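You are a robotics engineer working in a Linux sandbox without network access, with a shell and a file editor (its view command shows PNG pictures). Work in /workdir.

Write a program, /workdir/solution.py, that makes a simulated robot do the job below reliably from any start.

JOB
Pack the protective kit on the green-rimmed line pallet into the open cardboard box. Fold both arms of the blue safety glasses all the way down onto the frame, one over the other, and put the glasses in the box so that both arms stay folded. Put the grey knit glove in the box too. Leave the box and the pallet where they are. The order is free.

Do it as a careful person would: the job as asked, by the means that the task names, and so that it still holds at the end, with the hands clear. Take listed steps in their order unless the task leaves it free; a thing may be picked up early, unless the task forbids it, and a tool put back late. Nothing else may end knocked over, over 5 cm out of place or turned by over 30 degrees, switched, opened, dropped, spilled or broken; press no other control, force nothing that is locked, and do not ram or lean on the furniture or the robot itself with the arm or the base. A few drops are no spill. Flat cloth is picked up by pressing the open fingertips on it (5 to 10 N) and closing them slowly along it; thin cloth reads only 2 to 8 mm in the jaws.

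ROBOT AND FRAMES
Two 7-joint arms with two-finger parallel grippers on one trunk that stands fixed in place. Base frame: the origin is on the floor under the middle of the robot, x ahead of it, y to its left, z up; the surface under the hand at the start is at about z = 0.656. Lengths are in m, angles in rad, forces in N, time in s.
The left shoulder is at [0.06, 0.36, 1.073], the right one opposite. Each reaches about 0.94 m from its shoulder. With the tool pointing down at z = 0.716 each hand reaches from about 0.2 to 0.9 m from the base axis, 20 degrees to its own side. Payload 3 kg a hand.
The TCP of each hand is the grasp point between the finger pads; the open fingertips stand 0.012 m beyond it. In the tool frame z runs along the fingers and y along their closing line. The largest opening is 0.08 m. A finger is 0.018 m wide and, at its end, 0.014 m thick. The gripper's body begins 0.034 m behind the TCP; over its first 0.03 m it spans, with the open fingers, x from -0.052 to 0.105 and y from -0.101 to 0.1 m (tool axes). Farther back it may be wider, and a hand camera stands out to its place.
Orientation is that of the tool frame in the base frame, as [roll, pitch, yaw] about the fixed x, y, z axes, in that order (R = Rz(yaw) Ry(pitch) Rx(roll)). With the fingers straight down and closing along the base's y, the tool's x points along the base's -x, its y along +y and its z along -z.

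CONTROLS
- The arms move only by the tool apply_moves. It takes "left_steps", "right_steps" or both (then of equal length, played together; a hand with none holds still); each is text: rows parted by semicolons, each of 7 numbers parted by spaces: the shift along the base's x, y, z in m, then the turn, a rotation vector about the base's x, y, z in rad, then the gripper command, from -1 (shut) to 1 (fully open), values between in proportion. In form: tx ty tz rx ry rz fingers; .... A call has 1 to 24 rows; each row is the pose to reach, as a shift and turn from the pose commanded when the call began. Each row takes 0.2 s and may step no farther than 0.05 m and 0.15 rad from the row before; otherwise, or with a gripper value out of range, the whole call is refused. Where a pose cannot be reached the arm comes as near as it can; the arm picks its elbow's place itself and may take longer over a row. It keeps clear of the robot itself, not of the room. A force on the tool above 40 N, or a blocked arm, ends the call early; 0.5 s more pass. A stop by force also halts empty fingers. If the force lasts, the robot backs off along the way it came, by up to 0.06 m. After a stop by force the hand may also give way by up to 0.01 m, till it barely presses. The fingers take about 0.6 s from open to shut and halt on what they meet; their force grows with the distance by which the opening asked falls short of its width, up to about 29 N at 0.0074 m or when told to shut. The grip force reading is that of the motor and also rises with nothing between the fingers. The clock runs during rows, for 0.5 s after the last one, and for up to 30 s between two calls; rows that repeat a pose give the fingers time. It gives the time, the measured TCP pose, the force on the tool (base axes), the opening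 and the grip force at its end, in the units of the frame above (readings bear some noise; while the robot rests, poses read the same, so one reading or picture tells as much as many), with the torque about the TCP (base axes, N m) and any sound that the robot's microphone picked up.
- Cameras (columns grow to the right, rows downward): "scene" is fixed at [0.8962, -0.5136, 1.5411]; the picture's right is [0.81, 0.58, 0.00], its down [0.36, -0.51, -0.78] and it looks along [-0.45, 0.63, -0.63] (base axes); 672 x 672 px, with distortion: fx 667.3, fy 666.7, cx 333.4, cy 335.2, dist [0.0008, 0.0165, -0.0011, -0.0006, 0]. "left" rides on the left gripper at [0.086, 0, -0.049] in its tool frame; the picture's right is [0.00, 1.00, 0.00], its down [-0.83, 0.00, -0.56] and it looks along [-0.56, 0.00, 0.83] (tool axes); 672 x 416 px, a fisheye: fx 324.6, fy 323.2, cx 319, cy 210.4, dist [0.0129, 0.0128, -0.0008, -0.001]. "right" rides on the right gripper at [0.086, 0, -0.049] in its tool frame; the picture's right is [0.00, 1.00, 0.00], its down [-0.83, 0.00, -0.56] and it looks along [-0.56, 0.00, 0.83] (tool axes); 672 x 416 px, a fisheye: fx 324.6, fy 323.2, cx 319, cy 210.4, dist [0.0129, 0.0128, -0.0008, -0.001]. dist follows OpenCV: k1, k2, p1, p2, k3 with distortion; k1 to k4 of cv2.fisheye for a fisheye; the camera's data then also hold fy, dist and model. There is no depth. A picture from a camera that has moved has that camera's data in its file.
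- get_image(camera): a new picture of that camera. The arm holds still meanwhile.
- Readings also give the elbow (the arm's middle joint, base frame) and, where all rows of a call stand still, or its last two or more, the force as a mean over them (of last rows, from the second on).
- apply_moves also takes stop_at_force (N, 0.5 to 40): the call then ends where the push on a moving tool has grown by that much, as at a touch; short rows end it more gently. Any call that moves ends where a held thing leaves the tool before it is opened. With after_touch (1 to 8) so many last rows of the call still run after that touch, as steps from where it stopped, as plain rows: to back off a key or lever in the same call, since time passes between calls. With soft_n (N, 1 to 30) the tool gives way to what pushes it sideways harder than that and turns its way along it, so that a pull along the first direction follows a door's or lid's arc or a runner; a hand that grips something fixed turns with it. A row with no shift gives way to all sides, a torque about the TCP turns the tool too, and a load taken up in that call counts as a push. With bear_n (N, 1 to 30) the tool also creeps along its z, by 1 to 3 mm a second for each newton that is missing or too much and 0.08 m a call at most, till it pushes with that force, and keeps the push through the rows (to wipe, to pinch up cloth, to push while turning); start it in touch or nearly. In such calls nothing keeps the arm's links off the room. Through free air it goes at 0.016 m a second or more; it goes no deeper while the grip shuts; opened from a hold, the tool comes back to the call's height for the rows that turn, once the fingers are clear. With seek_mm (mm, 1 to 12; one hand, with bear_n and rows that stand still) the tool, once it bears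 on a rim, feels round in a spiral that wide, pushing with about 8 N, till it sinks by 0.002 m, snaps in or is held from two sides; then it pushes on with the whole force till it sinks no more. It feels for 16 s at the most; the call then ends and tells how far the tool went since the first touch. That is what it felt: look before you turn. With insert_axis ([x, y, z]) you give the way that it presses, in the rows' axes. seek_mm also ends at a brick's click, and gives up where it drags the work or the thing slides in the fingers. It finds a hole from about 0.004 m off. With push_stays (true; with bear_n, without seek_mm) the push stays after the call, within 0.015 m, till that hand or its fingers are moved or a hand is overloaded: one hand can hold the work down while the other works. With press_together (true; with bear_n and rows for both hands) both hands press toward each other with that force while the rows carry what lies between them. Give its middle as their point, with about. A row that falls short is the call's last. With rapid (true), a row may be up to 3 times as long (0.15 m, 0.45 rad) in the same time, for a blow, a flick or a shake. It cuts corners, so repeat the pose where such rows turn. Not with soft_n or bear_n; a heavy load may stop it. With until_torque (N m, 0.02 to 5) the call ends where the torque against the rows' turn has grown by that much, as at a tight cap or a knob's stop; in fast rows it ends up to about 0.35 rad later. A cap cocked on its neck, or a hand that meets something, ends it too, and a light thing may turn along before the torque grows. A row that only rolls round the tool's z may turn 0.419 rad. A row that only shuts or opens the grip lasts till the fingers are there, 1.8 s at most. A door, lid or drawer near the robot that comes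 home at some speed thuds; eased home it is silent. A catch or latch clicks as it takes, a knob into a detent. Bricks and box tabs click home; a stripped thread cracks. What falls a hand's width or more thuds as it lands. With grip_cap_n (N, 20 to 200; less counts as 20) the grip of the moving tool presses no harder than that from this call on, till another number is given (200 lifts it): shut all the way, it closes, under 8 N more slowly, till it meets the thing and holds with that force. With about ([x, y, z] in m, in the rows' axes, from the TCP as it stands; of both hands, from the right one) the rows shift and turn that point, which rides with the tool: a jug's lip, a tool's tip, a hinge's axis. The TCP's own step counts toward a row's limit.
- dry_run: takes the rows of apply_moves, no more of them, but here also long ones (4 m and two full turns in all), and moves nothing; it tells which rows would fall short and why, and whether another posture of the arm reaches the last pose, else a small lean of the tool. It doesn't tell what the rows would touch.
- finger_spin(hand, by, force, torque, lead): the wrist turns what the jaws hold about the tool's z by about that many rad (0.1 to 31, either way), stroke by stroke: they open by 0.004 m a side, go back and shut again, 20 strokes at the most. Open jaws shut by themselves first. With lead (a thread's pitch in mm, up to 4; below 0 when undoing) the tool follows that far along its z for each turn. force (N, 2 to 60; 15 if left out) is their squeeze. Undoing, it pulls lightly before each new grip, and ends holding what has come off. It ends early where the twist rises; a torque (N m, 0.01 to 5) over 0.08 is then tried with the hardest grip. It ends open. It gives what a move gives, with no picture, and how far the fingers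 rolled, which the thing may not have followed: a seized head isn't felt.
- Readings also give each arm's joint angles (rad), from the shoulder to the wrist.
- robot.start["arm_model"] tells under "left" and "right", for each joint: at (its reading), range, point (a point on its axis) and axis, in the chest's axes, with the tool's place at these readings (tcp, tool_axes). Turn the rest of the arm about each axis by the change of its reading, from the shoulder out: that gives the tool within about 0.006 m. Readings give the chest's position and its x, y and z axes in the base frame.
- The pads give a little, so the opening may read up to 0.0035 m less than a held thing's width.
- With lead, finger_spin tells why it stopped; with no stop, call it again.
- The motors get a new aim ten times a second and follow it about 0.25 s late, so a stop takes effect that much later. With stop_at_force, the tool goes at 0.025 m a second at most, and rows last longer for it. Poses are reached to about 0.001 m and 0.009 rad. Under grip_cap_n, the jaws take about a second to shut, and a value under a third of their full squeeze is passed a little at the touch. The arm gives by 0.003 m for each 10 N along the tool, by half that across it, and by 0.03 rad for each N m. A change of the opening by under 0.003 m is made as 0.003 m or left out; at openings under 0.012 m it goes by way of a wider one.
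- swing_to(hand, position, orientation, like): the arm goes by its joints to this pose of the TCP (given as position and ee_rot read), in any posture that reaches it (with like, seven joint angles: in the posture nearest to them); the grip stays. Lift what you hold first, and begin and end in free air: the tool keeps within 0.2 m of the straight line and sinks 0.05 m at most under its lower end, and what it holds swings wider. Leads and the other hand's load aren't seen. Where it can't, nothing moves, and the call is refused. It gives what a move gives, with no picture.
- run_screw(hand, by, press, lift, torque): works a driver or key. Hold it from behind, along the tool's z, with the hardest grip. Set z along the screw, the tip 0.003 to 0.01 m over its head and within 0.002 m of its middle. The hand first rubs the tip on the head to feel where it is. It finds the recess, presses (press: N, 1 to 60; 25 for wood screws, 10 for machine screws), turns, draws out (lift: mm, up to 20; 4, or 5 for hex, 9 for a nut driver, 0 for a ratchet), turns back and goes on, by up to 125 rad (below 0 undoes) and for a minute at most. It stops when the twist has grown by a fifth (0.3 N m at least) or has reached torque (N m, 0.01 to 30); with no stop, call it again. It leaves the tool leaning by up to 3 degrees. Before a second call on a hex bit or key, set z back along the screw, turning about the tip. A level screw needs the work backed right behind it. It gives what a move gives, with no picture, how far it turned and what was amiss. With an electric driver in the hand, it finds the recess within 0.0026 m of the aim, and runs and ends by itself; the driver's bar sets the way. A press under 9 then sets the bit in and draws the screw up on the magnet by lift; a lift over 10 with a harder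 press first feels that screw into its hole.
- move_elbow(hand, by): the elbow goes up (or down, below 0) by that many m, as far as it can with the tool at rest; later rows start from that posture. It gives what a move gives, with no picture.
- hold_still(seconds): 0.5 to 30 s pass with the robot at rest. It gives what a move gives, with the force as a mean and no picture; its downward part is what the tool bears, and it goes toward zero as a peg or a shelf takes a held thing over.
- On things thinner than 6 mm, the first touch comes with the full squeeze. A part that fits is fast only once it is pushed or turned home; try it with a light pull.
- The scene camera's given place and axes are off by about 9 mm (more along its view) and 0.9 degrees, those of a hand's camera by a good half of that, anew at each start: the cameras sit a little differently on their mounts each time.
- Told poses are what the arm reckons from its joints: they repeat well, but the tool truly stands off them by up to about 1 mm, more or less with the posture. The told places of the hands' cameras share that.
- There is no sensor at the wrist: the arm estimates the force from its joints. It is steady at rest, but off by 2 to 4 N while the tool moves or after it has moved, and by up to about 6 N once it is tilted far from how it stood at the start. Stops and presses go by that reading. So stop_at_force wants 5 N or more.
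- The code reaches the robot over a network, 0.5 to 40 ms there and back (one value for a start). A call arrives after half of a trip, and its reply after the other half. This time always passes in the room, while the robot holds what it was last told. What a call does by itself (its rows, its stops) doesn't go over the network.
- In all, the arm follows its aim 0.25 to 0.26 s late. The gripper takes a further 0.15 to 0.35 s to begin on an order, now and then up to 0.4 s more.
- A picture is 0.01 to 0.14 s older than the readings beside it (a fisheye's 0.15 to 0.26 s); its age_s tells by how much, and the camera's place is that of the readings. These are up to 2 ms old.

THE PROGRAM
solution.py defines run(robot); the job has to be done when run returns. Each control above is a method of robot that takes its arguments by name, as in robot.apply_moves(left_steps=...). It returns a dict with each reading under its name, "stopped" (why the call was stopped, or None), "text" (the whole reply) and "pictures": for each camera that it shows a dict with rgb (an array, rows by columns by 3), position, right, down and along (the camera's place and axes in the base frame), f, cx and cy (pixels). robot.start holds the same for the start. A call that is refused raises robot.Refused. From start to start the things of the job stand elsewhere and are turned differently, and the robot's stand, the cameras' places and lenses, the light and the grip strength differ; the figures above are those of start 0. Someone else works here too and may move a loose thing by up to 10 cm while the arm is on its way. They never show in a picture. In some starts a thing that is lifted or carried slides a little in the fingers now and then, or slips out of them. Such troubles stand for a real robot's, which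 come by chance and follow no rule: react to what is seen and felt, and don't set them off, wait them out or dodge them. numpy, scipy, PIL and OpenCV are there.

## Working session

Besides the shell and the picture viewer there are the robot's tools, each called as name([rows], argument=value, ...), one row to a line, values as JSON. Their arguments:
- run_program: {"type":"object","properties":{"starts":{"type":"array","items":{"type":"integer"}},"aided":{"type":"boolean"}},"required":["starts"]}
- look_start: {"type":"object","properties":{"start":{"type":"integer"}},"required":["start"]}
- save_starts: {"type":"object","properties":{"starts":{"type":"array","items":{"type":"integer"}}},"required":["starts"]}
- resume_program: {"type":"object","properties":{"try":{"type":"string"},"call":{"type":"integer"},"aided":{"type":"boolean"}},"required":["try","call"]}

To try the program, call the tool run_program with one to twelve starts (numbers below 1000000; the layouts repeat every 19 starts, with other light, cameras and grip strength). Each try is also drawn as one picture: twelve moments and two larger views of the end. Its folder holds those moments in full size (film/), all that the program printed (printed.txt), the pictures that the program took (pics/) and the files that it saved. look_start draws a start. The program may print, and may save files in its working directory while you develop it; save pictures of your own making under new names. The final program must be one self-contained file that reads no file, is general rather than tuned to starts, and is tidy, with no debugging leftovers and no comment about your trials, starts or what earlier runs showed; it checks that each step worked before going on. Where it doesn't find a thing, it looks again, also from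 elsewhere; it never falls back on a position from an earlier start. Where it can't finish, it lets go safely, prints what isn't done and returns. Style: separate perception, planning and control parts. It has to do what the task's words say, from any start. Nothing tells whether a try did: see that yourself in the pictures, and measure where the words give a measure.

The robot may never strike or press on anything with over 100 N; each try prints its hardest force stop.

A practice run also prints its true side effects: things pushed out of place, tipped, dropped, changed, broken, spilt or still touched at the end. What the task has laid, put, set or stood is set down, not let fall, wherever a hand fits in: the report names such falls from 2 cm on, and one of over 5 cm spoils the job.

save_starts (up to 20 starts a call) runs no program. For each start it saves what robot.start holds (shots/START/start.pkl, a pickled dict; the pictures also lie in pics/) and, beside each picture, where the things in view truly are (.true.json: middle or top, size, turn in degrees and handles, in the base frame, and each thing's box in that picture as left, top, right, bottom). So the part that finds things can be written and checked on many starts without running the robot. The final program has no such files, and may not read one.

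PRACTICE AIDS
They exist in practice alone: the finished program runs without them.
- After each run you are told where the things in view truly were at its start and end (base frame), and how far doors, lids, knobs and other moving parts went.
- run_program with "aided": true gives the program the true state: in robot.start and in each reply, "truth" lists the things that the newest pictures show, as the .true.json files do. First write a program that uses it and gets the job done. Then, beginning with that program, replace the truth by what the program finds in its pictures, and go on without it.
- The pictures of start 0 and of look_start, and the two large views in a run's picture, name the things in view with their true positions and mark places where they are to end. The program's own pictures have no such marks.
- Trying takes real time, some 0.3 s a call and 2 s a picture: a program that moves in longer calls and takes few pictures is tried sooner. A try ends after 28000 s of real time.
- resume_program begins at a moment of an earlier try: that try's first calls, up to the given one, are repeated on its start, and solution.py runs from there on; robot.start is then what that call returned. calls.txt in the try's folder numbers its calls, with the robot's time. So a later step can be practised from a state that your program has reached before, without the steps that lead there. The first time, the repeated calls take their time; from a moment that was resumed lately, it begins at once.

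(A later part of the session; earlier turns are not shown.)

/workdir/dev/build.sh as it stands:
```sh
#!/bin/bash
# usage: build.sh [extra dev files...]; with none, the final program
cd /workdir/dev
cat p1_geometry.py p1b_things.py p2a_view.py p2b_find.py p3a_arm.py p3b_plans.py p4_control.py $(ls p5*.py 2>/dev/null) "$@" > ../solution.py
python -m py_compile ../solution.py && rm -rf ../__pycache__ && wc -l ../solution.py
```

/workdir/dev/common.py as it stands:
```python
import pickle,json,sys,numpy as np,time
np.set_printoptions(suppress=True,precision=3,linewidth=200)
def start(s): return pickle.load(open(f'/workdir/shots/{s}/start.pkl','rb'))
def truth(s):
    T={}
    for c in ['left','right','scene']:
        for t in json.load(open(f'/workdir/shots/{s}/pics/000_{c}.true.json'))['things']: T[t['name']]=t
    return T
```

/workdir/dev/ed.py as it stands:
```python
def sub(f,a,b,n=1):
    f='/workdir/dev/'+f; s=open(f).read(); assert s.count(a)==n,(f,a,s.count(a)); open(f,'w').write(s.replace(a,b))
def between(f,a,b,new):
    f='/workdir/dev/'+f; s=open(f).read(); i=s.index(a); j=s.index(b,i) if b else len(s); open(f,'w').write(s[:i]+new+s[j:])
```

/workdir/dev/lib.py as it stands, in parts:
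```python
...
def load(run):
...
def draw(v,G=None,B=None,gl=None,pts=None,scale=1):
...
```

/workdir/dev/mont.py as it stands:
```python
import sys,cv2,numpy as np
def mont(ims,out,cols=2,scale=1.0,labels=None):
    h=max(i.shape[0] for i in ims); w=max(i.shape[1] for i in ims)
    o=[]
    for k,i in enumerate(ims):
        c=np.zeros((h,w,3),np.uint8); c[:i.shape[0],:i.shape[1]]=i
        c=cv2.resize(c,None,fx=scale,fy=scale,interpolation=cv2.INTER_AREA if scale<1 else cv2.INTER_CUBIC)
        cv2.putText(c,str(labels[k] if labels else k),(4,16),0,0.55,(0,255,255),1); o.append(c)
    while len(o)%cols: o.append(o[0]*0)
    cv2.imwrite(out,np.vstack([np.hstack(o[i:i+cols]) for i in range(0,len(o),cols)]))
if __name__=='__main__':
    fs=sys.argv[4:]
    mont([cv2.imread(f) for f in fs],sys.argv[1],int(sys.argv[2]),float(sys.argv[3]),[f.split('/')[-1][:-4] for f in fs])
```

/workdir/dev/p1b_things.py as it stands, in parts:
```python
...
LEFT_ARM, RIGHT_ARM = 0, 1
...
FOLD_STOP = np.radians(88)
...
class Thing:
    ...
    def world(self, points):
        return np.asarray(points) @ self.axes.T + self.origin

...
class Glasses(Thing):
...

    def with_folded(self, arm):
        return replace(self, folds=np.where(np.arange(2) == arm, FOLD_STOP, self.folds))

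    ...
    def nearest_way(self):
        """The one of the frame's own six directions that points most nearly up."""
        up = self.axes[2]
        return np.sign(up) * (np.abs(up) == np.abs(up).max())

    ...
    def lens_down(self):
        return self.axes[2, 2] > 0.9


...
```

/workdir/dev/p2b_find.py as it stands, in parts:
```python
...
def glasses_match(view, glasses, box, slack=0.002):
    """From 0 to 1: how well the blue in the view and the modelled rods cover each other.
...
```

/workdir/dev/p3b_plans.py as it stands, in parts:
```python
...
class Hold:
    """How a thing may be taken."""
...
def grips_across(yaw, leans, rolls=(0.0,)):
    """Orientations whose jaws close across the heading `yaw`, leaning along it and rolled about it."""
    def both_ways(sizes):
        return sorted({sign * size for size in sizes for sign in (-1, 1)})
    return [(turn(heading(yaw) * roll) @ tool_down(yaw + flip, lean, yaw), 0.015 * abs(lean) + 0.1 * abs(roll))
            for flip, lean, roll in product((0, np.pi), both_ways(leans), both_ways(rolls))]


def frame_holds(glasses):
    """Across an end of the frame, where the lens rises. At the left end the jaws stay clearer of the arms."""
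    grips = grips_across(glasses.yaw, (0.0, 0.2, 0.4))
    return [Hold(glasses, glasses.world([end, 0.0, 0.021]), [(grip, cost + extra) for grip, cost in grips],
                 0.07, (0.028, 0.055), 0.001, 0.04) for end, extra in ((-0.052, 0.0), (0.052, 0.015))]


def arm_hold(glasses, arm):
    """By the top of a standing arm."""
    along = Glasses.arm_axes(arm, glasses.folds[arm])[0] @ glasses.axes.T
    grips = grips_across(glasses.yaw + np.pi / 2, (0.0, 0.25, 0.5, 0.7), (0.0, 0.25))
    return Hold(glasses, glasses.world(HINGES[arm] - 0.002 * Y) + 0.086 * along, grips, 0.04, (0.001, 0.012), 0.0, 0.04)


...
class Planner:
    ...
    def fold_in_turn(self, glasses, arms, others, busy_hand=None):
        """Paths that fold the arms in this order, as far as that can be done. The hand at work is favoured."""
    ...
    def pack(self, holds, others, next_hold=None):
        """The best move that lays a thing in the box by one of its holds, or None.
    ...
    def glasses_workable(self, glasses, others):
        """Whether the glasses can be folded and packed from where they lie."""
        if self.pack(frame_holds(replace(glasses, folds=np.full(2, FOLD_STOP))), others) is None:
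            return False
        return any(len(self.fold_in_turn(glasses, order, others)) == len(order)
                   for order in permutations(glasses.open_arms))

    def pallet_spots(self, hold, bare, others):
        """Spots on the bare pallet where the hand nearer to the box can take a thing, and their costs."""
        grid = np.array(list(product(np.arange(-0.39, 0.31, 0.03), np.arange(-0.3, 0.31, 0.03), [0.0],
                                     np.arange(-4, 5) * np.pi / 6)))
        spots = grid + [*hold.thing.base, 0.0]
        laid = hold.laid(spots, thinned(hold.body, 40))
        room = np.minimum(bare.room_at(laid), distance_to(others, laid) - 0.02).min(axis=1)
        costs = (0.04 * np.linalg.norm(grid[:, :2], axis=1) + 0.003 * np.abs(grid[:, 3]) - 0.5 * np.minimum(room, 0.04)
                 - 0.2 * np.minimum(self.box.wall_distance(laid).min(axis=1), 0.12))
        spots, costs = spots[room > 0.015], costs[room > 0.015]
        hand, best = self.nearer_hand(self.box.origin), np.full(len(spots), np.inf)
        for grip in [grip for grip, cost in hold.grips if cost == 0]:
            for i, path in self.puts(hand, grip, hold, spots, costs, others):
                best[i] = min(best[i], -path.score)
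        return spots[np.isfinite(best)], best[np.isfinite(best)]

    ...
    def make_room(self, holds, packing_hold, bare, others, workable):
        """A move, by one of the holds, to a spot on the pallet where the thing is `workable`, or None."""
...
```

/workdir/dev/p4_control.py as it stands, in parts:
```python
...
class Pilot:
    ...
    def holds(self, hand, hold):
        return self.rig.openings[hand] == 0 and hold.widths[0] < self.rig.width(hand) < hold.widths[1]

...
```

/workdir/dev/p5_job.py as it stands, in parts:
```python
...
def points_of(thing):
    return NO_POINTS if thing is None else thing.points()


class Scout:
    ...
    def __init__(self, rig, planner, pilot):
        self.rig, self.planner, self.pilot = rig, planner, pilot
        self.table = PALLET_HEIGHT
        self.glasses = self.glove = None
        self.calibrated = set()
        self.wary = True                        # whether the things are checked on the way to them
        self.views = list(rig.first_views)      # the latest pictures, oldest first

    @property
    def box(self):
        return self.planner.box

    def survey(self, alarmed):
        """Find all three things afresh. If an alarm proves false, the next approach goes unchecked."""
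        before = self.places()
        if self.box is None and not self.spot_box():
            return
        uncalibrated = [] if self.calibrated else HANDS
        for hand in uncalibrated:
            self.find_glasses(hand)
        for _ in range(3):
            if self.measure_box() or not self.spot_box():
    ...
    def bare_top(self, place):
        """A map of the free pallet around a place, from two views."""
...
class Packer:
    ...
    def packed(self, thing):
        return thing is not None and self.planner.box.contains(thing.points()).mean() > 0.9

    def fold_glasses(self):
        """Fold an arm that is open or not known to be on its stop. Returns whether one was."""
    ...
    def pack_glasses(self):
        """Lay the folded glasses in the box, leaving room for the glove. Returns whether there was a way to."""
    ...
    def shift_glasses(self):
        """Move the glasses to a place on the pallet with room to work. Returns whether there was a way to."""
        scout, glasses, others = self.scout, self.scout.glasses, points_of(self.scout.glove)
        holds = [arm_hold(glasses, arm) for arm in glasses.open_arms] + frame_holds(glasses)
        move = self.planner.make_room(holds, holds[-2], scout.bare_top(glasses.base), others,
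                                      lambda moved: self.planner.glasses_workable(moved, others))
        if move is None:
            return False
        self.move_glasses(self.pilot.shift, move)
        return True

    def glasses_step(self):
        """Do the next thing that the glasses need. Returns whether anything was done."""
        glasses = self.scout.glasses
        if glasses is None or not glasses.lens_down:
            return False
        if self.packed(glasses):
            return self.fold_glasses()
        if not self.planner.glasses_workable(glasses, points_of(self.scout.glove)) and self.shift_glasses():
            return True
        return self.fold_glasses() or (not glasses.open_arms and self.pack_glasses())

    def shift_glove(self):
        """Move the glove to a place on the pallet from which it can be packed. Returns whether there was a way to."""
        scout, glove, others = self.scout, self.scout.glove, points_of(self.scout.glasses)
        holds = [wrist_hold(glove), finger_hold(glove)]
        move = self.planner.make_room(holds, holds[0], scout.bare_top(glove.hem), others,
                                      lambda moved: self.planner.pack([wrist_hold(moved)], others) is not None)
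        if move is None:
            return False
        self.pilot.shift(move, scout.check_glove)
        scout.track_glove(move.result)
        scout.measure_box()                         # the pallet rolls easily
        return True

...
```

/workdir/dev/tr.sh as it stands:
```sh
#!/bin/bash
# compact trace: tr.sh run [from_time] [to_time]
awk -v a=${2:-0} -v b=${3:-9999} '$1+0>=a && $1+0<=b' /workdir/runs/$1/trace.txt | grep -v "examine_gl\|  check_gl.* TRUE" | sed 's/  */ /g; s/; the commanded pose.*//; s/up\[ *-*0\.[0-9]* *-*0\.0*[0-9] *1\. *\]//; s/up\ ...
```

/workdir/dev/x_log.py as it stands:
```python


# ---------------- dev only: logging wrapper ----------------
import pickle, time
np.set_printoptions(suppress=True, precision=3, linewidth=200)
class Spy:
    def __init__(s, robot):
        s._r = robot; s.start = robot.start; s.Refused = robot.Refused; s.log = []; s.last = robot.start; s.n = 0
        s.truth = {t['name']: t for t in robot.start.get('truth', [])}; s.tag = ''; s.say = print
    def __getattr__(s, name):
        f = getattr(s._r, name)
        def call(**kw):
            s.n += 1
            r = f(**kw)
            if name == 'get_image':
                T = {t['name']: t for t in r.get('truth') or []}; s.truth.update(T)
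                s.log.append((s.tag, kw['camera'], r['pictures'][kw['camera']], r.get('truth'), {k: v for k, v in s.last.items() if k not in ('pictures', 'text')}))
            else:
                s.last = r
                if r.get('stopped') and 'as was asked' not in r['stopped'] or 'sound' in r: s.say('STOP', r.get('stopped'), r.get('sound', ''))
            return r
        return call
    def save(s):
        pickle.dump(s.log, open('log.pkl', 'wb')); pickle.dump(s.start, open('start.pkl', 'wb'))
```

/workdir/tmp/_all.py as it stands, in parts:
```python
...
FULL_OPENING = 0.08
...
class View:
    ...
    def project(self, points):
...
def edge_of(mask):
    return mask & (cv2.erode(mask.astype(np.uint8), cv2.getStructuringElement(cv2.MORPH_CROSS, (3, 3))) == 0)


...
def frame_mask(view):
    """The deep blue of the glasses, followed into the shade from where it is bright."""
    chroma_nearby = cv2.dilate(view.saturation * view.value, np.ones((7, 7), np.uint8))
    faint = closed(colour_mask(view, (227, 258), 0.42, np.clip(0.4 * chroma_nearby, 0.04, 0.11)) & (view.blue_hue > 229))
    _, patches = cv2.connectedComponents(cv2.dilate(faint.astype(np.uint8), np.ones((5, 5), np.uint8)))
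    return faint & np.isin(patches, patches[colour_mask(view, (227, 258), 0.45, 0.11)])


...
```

```bash
cd /workdir; for s in 20 27 32 33 37; do echo == $s; dev/tr.sh 015_start$s 100 | grep -E "DROP|STOP|track_glasses|find_glasses|>" | cut -c1-170; done
```

```text
== 20
113.9 #67 track_glasses off1mm/0d G[ 0.512 -0.231 0.72 ] y57  f[86.8 86.8] TRUE [0.513, -0.233, 0.74] y57.0 tilt0 f[88.0, 88.0] pic14
113.9 #67 >carry l[[ 0.484 -0.275 0.741] s20]l[[0.694 0.257 0.748] s4] at[-0.052 -0. 0.021] turn128
145.6 #83 DROP pitch 0.05 roll 0.25
145.6 #83 >put_back l[[ 0.484 -0.275 0.741] s20]
172.5 #106 find_glasses G[ 0.343 -0.121 0.72 ] y41  f[89.5 87.1] TRUE [0.343, -0.122, 0.74] y41.0 tilt0 f[88.0, 88.0] pic21
172.5 #106 track_glasses off202mm/-16d G[ 0.343 -0.121 0.72 ] y41  f[89.5 87.1] TRUE [0.343, -0.122, 0.74] y41.0 tilt0 f[88.0, 88.0] pic21
179.9 #110 >carry l[[ 0.304 -0.155 0.742] s17]l[[0.667 0.249 0.748] s11] at[-0.052 -0. 0.021] turn114
209.2 #125 DROP pitch 0.42 roll -0.15
209.2 #125 >put_back l[[ 0.304 -0.155 0.742] s17]
250.8 #161 find_glasses TRUE [0.391, -0.259, 0.019] y170.0 tilt102 f[87.5, 87.3] pic34
250.8 #161 track_glasses TRUE [0.391, -0.259, 0.019] y170.0 tilt102 f[87.5, 87.3] pic34
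== 27
107.6 #67 track_glasses off0mm/-0d G[ 0.532 -0.225 0.72 ] y170  f[87.2 88. ] TRUE [0.532, -0.223, 0.74] y170.0 tilt0 f[88.0, 88.0] pic14
107.6 #67 >carry r[[ 0.583 -0.234 0.741] s17]r[[0.516 0.173 0.748] s17] at[-0.052 -0. 0.021] turn8
134.8 #81 DROP pitch 0.14 roll 0.11
134.8 #81 >put_back r[[ 0.583 -0.234 0.741] s17]
168.1 #105 find_glasses G[ 0.599 -0.278 0.745] y-12 up[ 0.01 -1. 0.02] f[86.1 87.9] TRUE [0.603, -0.258, 0.744] y-12.0 tilt86 f[86.8, 88.0] pic21
168.1 #105 track_glasses off89mm/178d G[ 0.599 -0.278 0.745] y-12 up[ 0.01 -1. 0.02] f[86.1 87.9] TRUE [0.603, -0.258, 0.744] y-12.0 tilt86 f[86.8, 88.0] pic21
== 32
103.6 #67 track_glasses off1mm/-1d G[ 0.498 -0.198 0.72 ] y67  f[87.4 88.1] TRUE [0.498, -0.198, 0.74] y66.0 tilt0 f[88.0, 88.0] pic14
103.6 #67 >carry l[[ 0.477 -0.246 0.741] s17]l[[0.741 0.197 0.748] s1] at[-0.052 0. 0.021] turn18
131.2 #82 DROP pitch 0.09 roll -0.03
131.2 #82 >put_back l[[ 0.477 -0.246 0.741] s17]
143.0 #92 track_glasses off38mm/-30d G[ 0.535 -0.198 0.72 ] y36  f[87.9 87.4] TRUE [0.535, -0.198, 0.74] y37.0 tilt0 f[88.0, 88.0] pic18
151.8 #97 >carry l[[ 0.494 -0.229 0.741] s17]l[[0.741 0.198 0.748] s1] at[-0.052 0. 0.021] turn49
181.6 #112 DROP pitch 0.42 roll -0.05
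181.6 #112 >put_back l[[ 0.494 -0.229 0.741] s17]
226.6 #149 find_glasses TRUE [0.053, -0.177, 0.066] y-177.0 tilt0 f[77.3, 79.2] pic31
226.6 #149 track_glasses TRUE [0.053, -0.177, 0.066] y-177.0 tilt0 f[77.3, 79.2] pic31
== 33
115.5 #69 track_glasses off1mm/-0d G[ 0.496 -0.247 0.72 ] y-178  f[87.5 87.7] TRUE [0.496, -0.246, 0.74] y-177.0 tilt0 f[88.0, 88.0] pic14
115.5 #69 >carry r[[ 0.548 -0.245 0.741] s17]r[[0.456 0.115 0.748] s19] at[-0.052 -0. 0.021] turn10
142.5 #83 DROP pitch 0.17 roll -0.13
142.5 #83 >put_back r[[ 0.548 -0.245 0.741] s17]
168.9 #105 find_glasses G[ 0.636 -0.317 0.72 ] y15  f[88.3 87.5] TRUE [0.635, -0.316, 0.74] y16.0 tilt0 f[87.9, 88.0] pic21
168.9 #105 track_glasses off156mm/-167d G[ 0.636 -0.317 0.72 ] y15  f[88.3 87.5] TRUE [0.635, -0.316, 0.74] y16.0 tilt0 f[87.9, 88.0] pic21
174.1 #109 >carry r[[ 0.586 -0.33 0.741] s20]r[[0.526 0.176 0.748] s27] at[-0.052 -0. 0.021] turn-63
202.9 #123 DROP pitch 0.27 roll -0.03
202.9 #123 >put_back r[[ 0.586 -0.33 0.741] s20]
231.0 #145 find_glasses G[ 0.409 -0.434 0.654] y-72 up[-0.54 0.13 0.83] f[88.3 87.9] TRUE [0.408, -0.445, 0.671] y-72.0 tilt35 f[88.0, 87.7] pic29
231.0 #145 track_glasses off264mm/-87d G[ 0.409 -0.434 0.654] y-72 up[-0.54 0.13 0.83] f[88.3 87.9] TRUE [0.408, -0.445, 0.671] y-72.0 tilt35 f[88.0, 87.7] pic29
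== 37
111.3 #67 track_glasses off0mm/-0d G[ 0.413 -0.037 0.72 ] y148  f[87.5 87.9] TRUE [0.413, -0.037, 0.74] y149.0 tilt0 f[88.0, 88.0] pic14
111.3 #67 >carry l[[ 0.458 -0.065 0.741] s17]l[[0.775 0.108 0.748] s-4] at[-0.052 -0. 0.021] turn72
142.2 #82 DROP pitch 0.58 roll 0.17
142.2 #82 >put_back l[[ 0.458 -0.065 0.741] s17]
156.0 #92 track_glasses off184mm/23d G[ 0.356 -0.213 0.72 ] y171  f[87.7 84.3] TRUE [0.357, -0.212, 0.74] y171.0 tilt0 f[88.0, 88.0] pic18
164.2 #97 >carry l[[ 0.408 -0.221 0.741] s17]l[[0.775 0.108 0.748] s-5] at[-0.052 -0. 0.021] turn49
194.2 #112 DROP pitch 0.38 roll 0.31
194.2 #112 >put_back l[[ 0.408 -0.221 0.741] s17]
221.0 #134 find_glasses G[ 0.546 -0.237 0.746] y-31 up[ 0.02 -1. 0.02] f[88.1 88.1] TRUE [0.556, -0.222, 0.744] y-31.0 tilt86 f[87.9, 88.0] pic26
221.0 #134 track_glasses off193mm/158d G[ 0.546 -0.237 0.746] y-31 up[ 0.02 -1. 0.02] f[88.1 88.1] TRUE [0.556, -0.222, 0.744] y-31.0 tilt86 f[87.9, 88.0] pic26
```

```bash
cd /workdir/dev; cat > t_y.py <<'E'
from lib import *
ims=[]
for run in('015_start27','015_start37','015_start33'):
    S,C,V=load(run)
    ex=[i for i,v in enumerate(V) if v.tag=='examine_glasses'][-3:]
    G=V[ex[-1]+1].G; print(run,G.axes.round(2),G.origin,G.lowest,[V[ex[-1]].T.get(n) for n in('safety glasses',)])
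    for i in ex:
        v=V[i]; im=draw(v,G=G,scale=2); c=(v.project(G.middle)*2).astype(int); x,y=np.clip(c-[220,170],0,[1344-440,832-340]); ims.append(im[y:y+340,x:x+440])
mont(ims,'/workdir/tmp/a.png',3)
E
python t_y.py
```

```text
015_start27 [[ 0.98  0.01  0.21]
 [-0.21  0.02  0.98]
 [ 0.01 -1.    0.02]] [ 0.599 -0.278  0.745] 0.7195811938353763 [{'name': 'safety glasses', 'centre': [0.603, -0.258, 0.744], 'size': [0.144, 0.045, 0.04], 'yaw': -12.0, 'tilt': 86, 'foot_top_z': [0.72, 0.768]}]
015_start37 [[ 0.86  0.02  0.51]
 [-0.51  0.    0.86]
 [ 0.02 -1.    0.02]] [ 0.546 -0.237  0.746] 0.7205720248692371 [{'name': 'safety glasses', 'centre': [0.556, -0.222, 0.744], 'size': [0.144, 0.045, 0.04], 'yaw': -31.0, 'tilt': 86, 'foot_top_z': [0.72, 0.768]}]
015_start33 [[ 0.26  0.96  0.02]
 [-0.8   0.23 -0.56]
 [-0.54  0.13  0.83]] [ 0.409 -0.434  0.654] 0.6304508778758602 [{'name': 'safety glasses', 'centre': [0.408, -0.445, 0.671], 'size': [0.144, 0.045, 0.04], 'yaw': -72.0, 'tilt': 35, 'foot_top_z': [0.612, 0.731]}]
```

View /workdir/tmp/a.png

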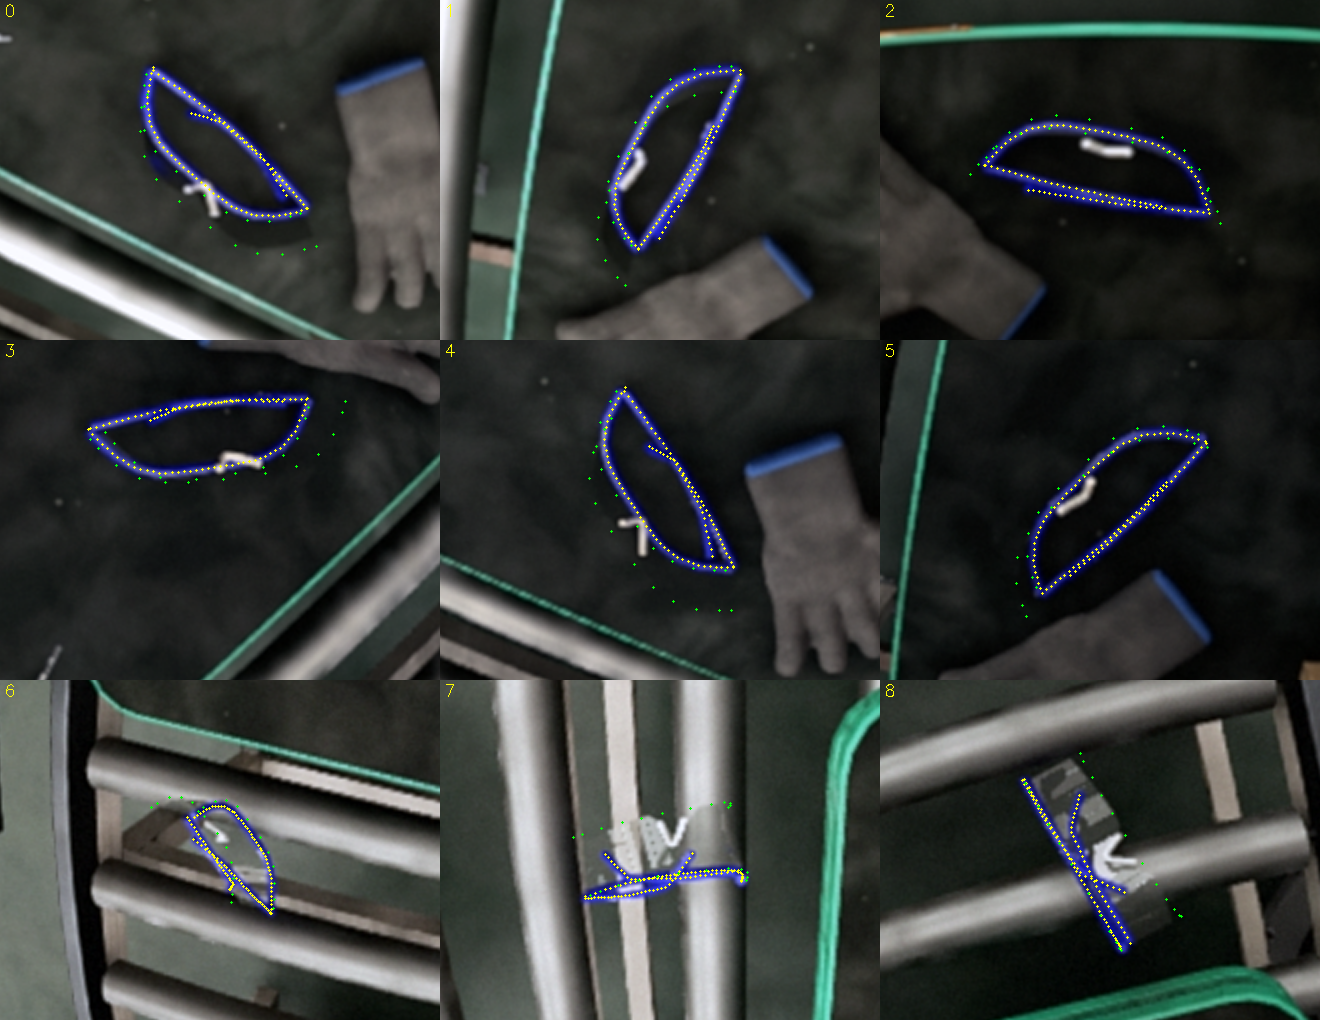

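```bash
cd /workdir/dev; python - <<'E'
from ed import *
between('p3b_plans.py','def frame_holds(glasses):','def arm_hold','''def frame_holds(glasses):
    """The ways to take the glasses by their frame, the best first; none if they stand on end."""
    places = {(0, 0, 1): [(-0.052, 0.0, 0.021), (0.052, 0.0, 0.021)],       # lens down: across an end, where it rises
              (0, 0, -1): [(-0.035, 0.0, 0.006), (0.035, 0.0, 0.006)],      # lens up: across the lens
              (0, -1, 0): [(-0.022, 0.007, 0.025)],                         # on an edge: over lens and arms,
              (0, 1, 0): [(0.0, 0.014, 0.025)]}                             # which also shuts the arms
    grips, folded = grips_across(glasses.yaw, (0.0, 0.2, 0.4)), glasses.with_folded(LEFT_ARM).with_folded(RIGHT_ARM)
    return [Hold(folded, glasses.world(place), [(grip, cost + 0.015 * rank) for grip, cost in grips],
                 FULL_OPENING if glasses.nearest_way[1] else 0.07, (0.028, 0.055), 0.001, 0.04)
            for rank, place in enumerate(places.get(tuple(glasses.nearest_way), []))]


''')
between('p3b_plans.py','        if self.pack(frame_holds(replace(','    def pallet_spots','''        return self.pack(frame_holds(glasses), others) is not None and any(
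            len(self.fold_in_turn(glasses, order, others)) == len(order) for order in permutations(glasses.raised_arms))

''')
sub('p1b_things.py','''    def with_folded(self, arm):''','''    @property
    def raised_arms(self):
        """The open arms that a fingertip can push down: those of glasses that lie on their lens."""
        return self.open_arms if self.lens_down else []

    def with_folded(self, arm):''')
sub('p1b_things.py','return self.axes[2, 2] > 0.9','return self.nearest_way[2] > 0')
sub('p5_job.py','''        holds = [arm_hold(glasses, arm) for arm in glasses.open_arms] + frame_holds(glasses)
        move = self.planner.make_room(holds, holds[-2], scout.bare_top(glasses.base), others,
''','''        holds = [arm_hold(glasses, arm) for arm in glasses.raised_arms] + frame_holds(glasses)
        move = self.planner.make_room(holds, frame_holds(glasses)[0], scout.bare_top(glasses.base), others,
''')
between('p5_job.py','''        if glasses is None or not glasses.lens_down:''','    def shift_glove','''        if glasses is None or not frame_holds(glasses):
            return False
        if self.packed(glasses):
            return self.fold_glasses() if glasses.lens_down else bool(glasses.open_arms) and self.pack_glasses()
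        if not self.planner.glasses_workable(glasses, points_of(self.scout.glove)) and self.shift_glasses():
            return True
        return (glasses.lens_down and self.fold_glasses()) or (not glasses.raised_arms and self.pack_glasses())

''')
E
grep -n "hold.thing\|holds\[0\]\|hold.body" p3b_plans.py p4_control.py p5_job.py | cut -c1-140
```

```text
p3b_plans.py:298:        work = [hold.body] * DESCENT_STEPS
p3b_plans.py:313:        spots = np.array([[*self.box.world([x, y, BOX_FLOOR]), self.box.yaw + yaw - hold.thing.yaw]
p3b_plans.py:315:        return spots[self.box.contains(hold.laid(spots, hold.body), WALL_GAP + 0.004).all(axis=1)]
p3b_plans.py:323:            shape = np.vstack([hold.body, finger_spheres(hold.opening + 0.02)[:, :3] @ grip.T + hold.point])
p3b_plans.py:334:        if self.box.wall_distance(holds[0].body).min() < 0:        # it would catch on a flap
p3b_plans.py:336:        spots = self.box_spots(holds[0])
p3b_plans.py:337:        laid = holds[0].laid(spots, holds[0].body[::2])
p3b_plans.py:358:        spots = grid + [*hold.thing.base, 0.0]
p3b_plans.py:359:        laid = hold.laid(spots, thinned(hold.body, 40))
p3b_plans.py:381:        load = hold.load(grip, min(0.004, self.box.wall_distance(hold.body).min() - self.wall_gap - 0.003))
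p5_job.py:275:        move = self.planner.make_room(holds, holds[0], scout.bare_top(glove.hem), others,
```

```bash
cd /workdir/dev; python - <<'E'
from ed import *
sub('p3b_plans.py','''    grips, folded = grips_across(glasses.yaw, (0.0, 0.2, 0.4)), glasses.with_folded(LEFT_ARM).with_folded(RIGHT_ARM)
    return [Hold(folded, glasses.world(place), [(grip, cost + 0.015 * rank) for grip, cost in grips],''','''    grips, held = grips_across(glasses.yaw, (0.0, 0.2, 0.4)), glasses if glasses.lens_down else glasses.folded
    return [Hold(held, glasses.world(place), [(grip, cost + 0.015 * rank) for grip, cost in grips],''')
sub('p3b_plans.py','return self.pack(frame_holds(glasses), others) is not None and any(','return self.pack(frame_holds(glasses.folded), others) is not None and any(')
sub('p1b_things.py','''    def with_folded(self, arm):''','''    @property
    def folded(self):
        return replace(self, folds=np.full(2, FOLD_STOP))

    def with_folded(self, arm):''')
E
./build.sh x_log.py x_trace.py; cd ..; grep -n "" runs/015_start27/calls.txt | sed -n 80,86p; grep -n "" runs/015_start37/calls.txt | sed -n 111,116p
```

```text
1919 ../solution.py
80:80 133.8 s apply_moves
81:81 134.8 s apply_moves
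82:82 135.5 s apply_moves
83:83 137.2 s apply_moves
84:84 139.9 s swing_to
85:85 143.8 s swing_to
86:86 144.5 s apply_moves
111:111 192.7 s apply_moves
112:112 194.2 s apply_moves
113:113 195.0 s apply_moves
114:114 196.7 s apply_moves
115:115 202.0 s swing_to
116:116 203.2 s apply_moves
```

resume_program(try="015_start27", call=84, aided=true)

```text
start 27: the program crashed; ended at 140 s after 0 calls; force stops 0; side effects: glasses was dropped, not set down; safety glasses was let fall 31 cm into its place; picture: runs/016_start27/film.png
truly, at the start (base frame, m): glasses left arm middle [0.601, -0.248, 0.82], turned to 0.0 degrees (shut 0.0, open 88.0); glasses right arm middle [0.458, -0.23, 0.82], turned to 0.0 degrees (shut 0.0, open 88.0); safety glasses middle [0.532, -0.224, 0.74], turned 170.0 degrees; open carton top [0.544, 0.172, 0.726], turned -2.0 degrees; knit glove middle [0.738, -0.203, 0.733]; open cardboard box middle [0.546, 0.169, 0.84], turned -2.0 degrees
truly, at the end (base frame, m): glasses left arm middle [0.596, -0.231, 0.734], turned to 86.8 degrees (shut 0.0, open 88.0); glasses right arm middle [0.621, -0.237, 0.726], turned to 88.0 degrees (shut 0.0, open 88.0); safety glasses middle [0.603, -0.258, 0.744], turned -12.0 degrees; open carton top [0.544, 0.172, 0.726], turned -2.0 degrees; knit glove middle [0.738, -0.203, 0.733]; open cardboard box middle [0.546, 0.169, 0.84], turned -2.0 degrees
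truly, parts that move: glasses left arm turns from 0 (shut) to 88 (open) degrees: 0 at the start, 0 to 88 on the way, 86.8 at the end; glasses right arm turns from 0 (shut) to 88 (open) degrees: 0 at the start, 0 to 88 on the way, 88 at the end; first pallet turntable turns from 0 (shut) to 360 (open) degrees: 0 at the start, 0 to 0 on the way, 0 at the end; conveyor roller turns from 0 (shut) to 360 (open) degrees: 0 at the start, 0 to 0 on the way, 0 at the end; conveyor roller turns from 0 (shut) to 360 (open) degrees: 0 at the start, 0 to 0.1 on the way, 0.1 at the end; conveyor roller turns from 0 (shut) to 360 (open) degrees: 0 at the start, 0 to 0.1 on the way, 0.1 at the end; conveyor roller turns from 0 (shut) to 360 (open) degrees: 0 at the start, 0 to 0.1 on the way, 0.1 at the end; conveyor roller turns from 0 (shut) to 360 (open) degrees: 0 at the start, 0 to 0 on the way, 0 at the end
Traceback (most recent call last):
  File "solution.py", line 1917, in run
    try: _run(spy)
         ~~~~^^^^^
  File "solution.py", line 1831, in run
    packer.work()
    ~~~~~~~~~~~^^
  File "solution.py", line 1810, in work
    self.scout.survey(isinstance(setback, Moved))
    ~~~~~~~~~~~~~~~~~^^^^^^^^^^^^^^^^^^^^^^^^^^^^
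  File "solution.py", line 1552, in survey
    if self.box is None and not self.spot_box():
                                ~~~~~~~~~~~~~^^
  File "solution.py", line 1886, in g
    try: r = f(self, *a, **k)
             ~^^^^^^^^^^^^^^^
  File "solution.py", line 1609, in spot_box
    near = spot_colour(views, cardboard_mask, self.table + 0.6 * BOX_HEIGHT, 0.25)
  File "solution.py", line 443, in spot_colour
    return densest_spot(np.vstack([v.on_plane(pixels_of(mask_of(v)), height) for v in views]), radius)
                        ~~~~~~~~~^^^^^^^^^^^^^^^^^^^^^^^^^^^^^^^^^^^^^^^^^^^^^^^^^^^^^^^^^^^^
ValueError: need at least one array to concatenate
```

resume_program(try="015_start37", call=115, aided=true)

```text
start 37: the program crashed; ended at 202 s after 0 calls; force stops 0; side effects: glasses was dropped, not set down; safety glasses was let fall 31 cm into its place; picture: runs/017_start37/film.png
truly, at the start (base frame, m): glasses left arm middle [0.468, -0.085, 0.82], turned to 0.0 degrees (shut 0.0, open 88.0); glasses right arm middle [0.342, -0.016, 0.82], turned to 0.0 degrees (shut 0.0, open 88.0); safety glasses middle [0.413, -0.038, 0.74], turned 148.0 degrees; open carton top [0.741, 0.155, 0.726], turned 100.0 degrees; knit glove middle [0.688, -0.203, 0.733]; open cardboard box middle [0.743, 0.158, 0.84], turned 100.0 degrees
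truly, at the end (base frame, m): glasses left arm middle [0.558, -0.195, 0.734], turned to 87.9 degrees (shut 0.0, open 88.0); glasses right arm middle [0.58, -0.207, 0.726], turned to 88.0 degrees (shut 0.0, open 88.0); safety glasses middle [0.556, -0.222, 0.744], turned -31.0 degrees; open carton top [0.741, 0.155, 0.726], turned 100.0 degrees; knit glove middle [0.688, -0.203, 0.733]; open cardboard box middle [0.743, 0.158, 0.84], turned 100.0 degrees
truly, parts that move: glasses left arm turns from 0 (shut) to 88 (open) degrees: 0 at the start, 0 to 88 on the way, 87.9 at the end; glasses right arm turns from 0 (shut) to 88 (open) degrees: 0 at the start, 0 to 88 on the way, 88 at the end; second core drill carriage lock turns from 0 (shut) to 180 (open) degrees: 0 at the start, 0 to 0 on the way, 0 at the end; first pallet turntable turns from 0 (shut) to 360 (open) degrees: 0 at the start, 0 to 0 on the way, -0 at the end; conveyor roller turns from 0 (shut) to 360 (open) degrees: 0 at the start, 0 to 0.1 on the way, 0.1 at the end; conveyor roller turns from 0 (shut) to 360 (open) degrees: 0 at the start, 0 to 0.1 on the way, 0.1 at the end; conveyor roller turns from 0 (shut) to 360 (open) degrees: 0 at the start, 0 to 0.1 on the way, 0.1 at the end; conveyor roller turns from 0 (shut) to 360 (open) degrees: 0 at the start, 0 to 0.1 on the way, 0.1 at the end
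Traceback (most recent call last):
  File "solution.py", line 1917, in run
    try: _run(spy)
         ~~~~^^^^^
  File "solution.py", line 1831, in run
    packer.work()
    ~~~~~~~~~~~^^
  File "solution.py", line 1810, in work
    self.scout.survey(isinstance(setback, Moved))
    ~~~~~~~~~~~~~~~~~^^^^^^^^^^^^^^^^^^^^^^^^^^^^
  File "solution.py", line 1552, in survey
    if self.box is None and not self.spot_box():
                                ~~~~~~~~~~~~~^^
  File "solution.py", line 1886, in g
    try: r = f(self, *a, **k)
             ~^^^^^^^^^^^^^^^
  File "solution.py", line 1609, in spot_box
    near = spot_colour(views, cardboard_mask, self.table + 0.6 * BOX_HEIGHT, 0.25)
  File "solution.py", line 443, in spot_colour
    return densest_spot(np.vstack([v.on_plane(pixels_of(mask_of(v)), height) for v in views]), radius)
                        ~~~~~~~~~^^^^^^^^^^^^^^^^^^^^^^^^^^^^^^^^^^^^^^^^^^^^^^^^^^^^^^^^^^^^
ValueError: need at least one array to concatenate
```

```bash
cd /workdir/dev; python - <<'E'
from ed import *
sub('x_log.py','''        s.truth = {t['name']''','''        if len(s.start.get('pictures', {})) < 3:
            s.start = dict(s.start); s.start['pictures'] = {n: robot.get_image(camera=n)['pictures'][n] for n in ('scene', 'right', 'left')}
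        s.truth = {t['name']''')
E
./build.sh x_log.py x_trace.py
```

```text
1921 ../solution.py
```

resume_program(try="015_start27", call=84, aided=true)

```text
start 27: the program ran to its end; ended at 468 s after 205 calls; force stops 0; side effects: none; picture: runs/018_start27/film.png
truly, at the start (base frame, m): glasses left arm middle [0.601, -0.248, 0.82], turned to 0.0 degrees (shut 0.0, open 88.0); glasses right arm middle [0.458, -0.23, 0.82], turned to 0.0 degrees (shut 0.0, open 88.0); safety glasses middle [0.532, -0.224, 0.74], turned 170.0 degrees; open carton top [0.544, 0.172, 0.726], turned -2.0 degrees; knit glove middle [0.738, -0.203, 0.733]; open cardboard box middle [0.546, 0.169, 0.84], turned -2.0 degrees
truly, at the end (base frame, m): glasses left arm middle [0.593, 0.191, 0.74], turned to 88.0 degrees (shut 0.0, open 88.0); glasses right arm middle [0.581, 0.213, 0.732], turned to 88.0 degrees (shut 0.0, open 88.0); safety glasses middle [0.609, 0.212, 0.75], turned 117.0 degrees; open carton top [0.544, 0.172, 0.726], turned -2.0 degrees; knit glove middle [0.479, 0.15, 0.739]; open cardboard box middle [0.546, 0.169, 0.84], turned -2.0 degrees
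truly, parts that move: glasses left arm turns from 0 (shut) to 88 (open) degrees: 0 at the start, 0 to 88 on the way, 88 at the end; glasses right arm turns from 0 (shut) to 88 (open) degrees: 0 at the start, 0 to 88 on the way, 88 at the end; second core drill carriage lock turns from 0 (shut) to 180 (open) degrees: 0 at the start, 0 to 0 on the way, 0 at the end; first pallet turntable turns from 0 (shut) to 360 (open) degrees: -0 at the start, -0 to -0 on the way, -0 at the end; conveyor roller turns from 0 (shut) to 360 (open) degrees: 0.1 at the start, 0.1 to 0.1 on the way, 0.1 at the end; conveyor roller turns from 0 (shut) to 360 (open) degrees: 0.1 at the start, 0.1 to 0.1 on the way, 0.1 at the end; conveyor roller turns from 0 (shut) to 360 (open) degrees: 0 at the start, 0 to 0 on the way, 0 at the end; conveyor roller turns from 0 (shut) to 360 (open) degrees: 0.1 at the start, 0.1 to 0.1 on the way, 0.1 at the end
The glasses are folded and packed, and so is the glove.
```

resume_program(try="015_start37", call=115, aided=true)

```text
start 37: the program ran to its end; ended at 451 s after 141 calls; force stops 0; side effects: none; picture: runs/019_start37/film.png
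truly, at the start (base frame, m): glasses left arm middle [0.468, -0.085, 0.82], turned to 0.0 degrees (shut 0.0, open 88.0); glasses right arm middle [0.342, -0.016, 0.82], turned to 0.0 degrees (shut 0.0, open 88.0); safety glasses middle [0.413, -0.038, 0.74], turned 148.0 degrees; open carton top [0.741, 0.155, 0.726], turned 100.0 degrees; knit glove middle [0.688, -0.203, 0.733]; open cardboard box middle [0.743, 0.158, 0.84], turned 100.0 degrees
truly, at the end (base frame, m): glasses left arm middle [0.784, 0.206, 0.74], turned to 88.0 degrees (shut 0.0, open 88.0); glasses right arm middle [0.759, 0.202, 0.732], turned to 88.0 degrees (shut 0.0, open 88.0); safety glasses middle [0.768, 0.228, 0.75], turned -171.0 degrees; open carton top [0.741, 0.155, 0.726], turned 100.0 degrees; knit glove middle [0.729, 0.067, 0.739]; open cardboard box middle [0.743, 0.158, 0.84], turned 100.0 degrees
truly, parts that move: glasses left arm turns from 0 (shut) to 88 (open) degrees: 0 at the start, 0 to 88 on the way, 88 at the end; glasses right arm turns from 0 (shut) to 88 (open) degrees: 0 at the start, 0 to 88 on the way, 88 at the end; first pallet turntable turns from 0 (shut) to 360 (open) degrees: -0 at the start, -0 to -0 on the way, -0 at the end; conveyor roller turns from 0 (shut) to 360 (open) degrees: 0.1 at the start, 0.1 to 0.1 on the way, 0.1 at the end; conveyor roller turns from 0 (shut) to 360 (open) degrees: 0.1 at the start, 0.1 to 0.1 on the way, 0.1 at the end; conveyor roller turns from 0 (shut) to 360 (open) degrees: 0.1 at the start, 0.1 to 0.1 on the way, 0.1 at the end; conveyor roller turns from 0 (shut) to 360 (open) degrees: 0.1 at the start, 0.1 to 0.1 on the way, 0.1 at the end; conveyor roller turns from 0 (shut) to 360 (open) degrees: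 0 at the start, 0 to 0 on the way, 0 at the end
Looking again: the glasses are not where they were.
The glasses are folded and packed, and so is the glove.
```

```bash
cd /workdir; dev/tr.sh 018_start27 | cut -c1-170; echo; dev/tr.sh 019_start37 | cut -c1-170 | head -24
```

```text
139.9 #0 spot_box True B[0.539 0.167 0.72 ] y-2.1 TRUE [0.544, 0.172, 0.726] y-2.0
154.9 #12 find_glasses G[ 0.6 -0.278 0.745] y-12 up[-0. -1. 0.03] f[86.8 88.4] TRUE [0.603, -0.258, 0.744] y-12.0 tilt86 f[86.8, 88.0] pic3
176.2 #25 find_glasses G[ 0.599 -0.277 0.745] y-12 up[ 0.01 -1. 0.02] f[86.9 88.1] TRUE [0.603, -0.258, 0.744] y-12.0 tilt86 f[86.8, 88.0] pic6
186.3 #29 measure_box True B[0.544 0.171 0.72 ] y177.8 TRUE [0.544, 0.172, 0.726] y-2.0
194.1 #34 track_glove V[ 0.662 -0.152 0.72 ] y-38 t1 mid[ 0.732 -0.201 0.72 ] TRUE [0.738, -0.203, 0.733] pic8
194.1 #34 >carry r[[ 0.583 -0.248 0.739] s8]r[[0.616 0.189 0.745] s12] at[-0.022 0.007 0.025] turn130
208.2 #42 feel False left0.0012 F[-0.4, -1.5, 1.2] w0.0799 clr146
210.8 #44 check_grip w0.0466 z0.739
216.1 #45 check_grip w0.0463 z1.099
226.2 #50 check_grip w0.0458 z0.766
228.9 #51 feel False left0.0012 F[0.5, 0.2, 3.9] w0.0458 clr16
266.6 #79 find_glasses G[0.626 0.217 0.752] y112 up[ 0. -1. -0.] f[90.3 90. ] TRUE [0.609, 0.212, 0.75] y117.0 tilt86 f[88.0, 88.0] pic17
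266.6 #79 track_glasses off4mm/-6d G[0.626 0.217 0.752] y112 up[ 0. -1. -0.] f[90.3 90. ] TRUE [0.609, 0.212, 0.75] y117.0 tilt86 f[88.0, 88.0] pic17
266.6 #79 >carry r[[ 0.696 -0.179 0.737] s17]r[[0.518 0.178 0.755] s10] at[0.043 0. 0.017] turn-114
285.7 #88 feel False left0.0003 F[1.3, 0.0, 2.3] w0.0797 clr87
289.9 #90 check_grip w0.0072 z0.737
295.2 #91 check_grip w0.0072 z1.100
305.3 #95 check_grip w0.0072 z0.775
308.1 #96 feel False left0.0007 F[0.4, -1.6, -0.2] w0.0072 clr21
321.1 #103 track_glove off6mm/-2d V[0.562 0.196 0.726] y-155 t1 mid[0.488 0.155 0.726] TRUE [0.479, 0.15, 0.739] pic21
460.5 #201 find_glasses G[0.626 0.221 0.754] y112 up[-0.01 -1. -0. ] f[90.3 88.4] TRUE [0.609, 0.212, 0.75] y117.0 tilt86 f[88.0, 88.0] pic45
460.5 #201 track_glasses off4mm/1d G[0.626 0.221 0.754] y112 up[-0.01 -1. -0. ] f[90.3 88.4] TRUE [0.609, 0.212, 0.75] y117.0 tilt86 f[88.0, 88.0] pic45
467.8 #202 END cpu 51

202.0 #0 spot_box True B[0.743 0.15 0.72 ] y100.6 TRUE [0.741, 0.155, 0.726] y100.0
220.1 #13 find_glasses G[ 0.547 -0.239 0.745] y-31 up[ 0.01 -1. 0.02] f[87.8 88. ] TRUE [0.556, -0.222, 0.744] y-31.0 tilt86 f[87.9, 88.0] pic3
242.7 #26 find_glasses G[ 0.547 -0.237 0.746] y-31 up[ 0.01 -1. 0.01] f[88.6 88.2] TRUE [0.556, -0.222, 0.744] y-31.0 tilt86 f[87.9, 88.0] pic6
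256.7 #30 measure_box True B[0.74 0.157 0.72 ] y100.7 TRUE [0.741, 0.155, 0.726] y100.0
265.0 #35 track_glove V[ 0.611 -0.151 0.72 ] y-38 t1 mid[ 0.681 -0.2 0.72 ] TRUE [0.688, -0.203, 0.733] pic8
265.0 #35 >carry l[[ 0.541 -0.204 0.739] s4]l[[0.789 0.227 0.745] s-125] at[-0.022 0.007 0.025] turn-139
279.1 #43 !check_glasses Moved('the glasses are not where they were')
279.1 #43 >put_back l[[ 0.541 -0.204 0.739] s4]
287.1 #50 measure_box True B[0.74 0.157 0.72 ] y100.5 TRUE [0.741, 0.155, 0.726] y100.0
295.9 #55 track_glasses off2mm/0d G[ 0.547 -0.239 0.746] y-30 up[-0. -1. 0.01] f[87.6 87.4] TRUE [0.556, -0.222, 0.744] y-31.0 tilt86 f[87.9, 88.0] pic12
300.0 #59 track_glove off1mm/-0d V[ 0.611 -0.15 0.72 ] y-39 t1 mid[ 0.681 -0.199 0.72 ] TRUE [0.688, -0.203, 0.733] pic13
300.0 #59 >carry l[[ 0.541 -0.206 0.739] s7]l[[0.79 0.227 0.746] s17] at[-0.022 0.007 0.025] turn-139
317.7 #68 feel False left0.0001 F[-0.8, -0.7, 0.2] w0.0801 clr51
320.2 #70 check_grip w0.0471 z0.739
325.6 #71 check_grip w0.0459 z1.100
336.8 #75 check_grip w0.0459 z0.767
339.5 #76 feel False left0.0021 F[-0.7, 0.3, 6.4] w0.0459 clr15
367.6 #96 find_glasses G[0.772 0.245 0.752] y-175 up[ 0.02 -1. 0. ] f[89. 90.3] TRUE [0.768, 0.228, 0.75] y-171.0 tilt86 f[88.0, 88.0] pic20
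367.6 #96 track_glasses off8mm/-5d G[0.772 0.245 0.752] y-175 up[ 0.02 -1. 0. ] f[89. 90.3] TRUE [0.768, 0.228, 0.75] y-171.0 tilt86 f[88.0, 88.0] pic20
367.6 #96 >carry l[[ 0.645 -0.177 0.737] s-3]l[[0.763 0.106 0.755] s11] at[0.043 0. 0.017] turn-101
388.6 #105 feel False left0.0007 F[-0.6, 0.6, 0.9] w0.0799 clr7
392.1 #107 check_grip w0.0078 z0.738
398.4 #109 check_grip w0.0077 z1.099
410.8 #113 check_grip w0.0077 z0.776
```

```bash
cd /workdir/dev; cat > t_y.py <<'E'
from lib import *
S,C,V=load('018_start27'); G=V[20].G
ims=[]
for i in (21,22,23,24,26,27):
    v=V[i]; print(i,v.tag,v.name,glasses_match(v,G,v.B),glasses_match(v,G,v.B,.004))
    im=draw(v,scale=2); im=np.clip(im*1.6,0,255).astype(np.uint8); m=cv2.resize(frame_mask(v).astype(np.uint8),None,fx=2,fy=2,interpolation=cv2.INTER_NEAREST)
    im2=draw(v,G=G,scale=2); im2[edge_of(m>0)]=(0,0,255)
    c=(v.project(G.middle)*2).astype(int); x,y=np.clip(c-[160,140],0,[1344-320,832-280]); ims+= [im[y:y+280,x:x+320],im2[y:y+280,x:x+320]]
mont(ims,'/workdir/tmp/a.png',4)
E
python t_y.py
```

```text
21 track_glasses left 0.8317757009345794 0.9532710280373832
22 examine_glasses left 0.7383177570093458 0.9252336448598131
23 examine_glasses left 0.8598130841121495 0.9345794392523364
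24 examine_glasses left 0.7663551401869159 0.9532710280373832
26 examine_glasses left 0.7663551401869159 0.9439252336448598
27 examine_glasses left 0.794392523364486 0.9252336448598131
```

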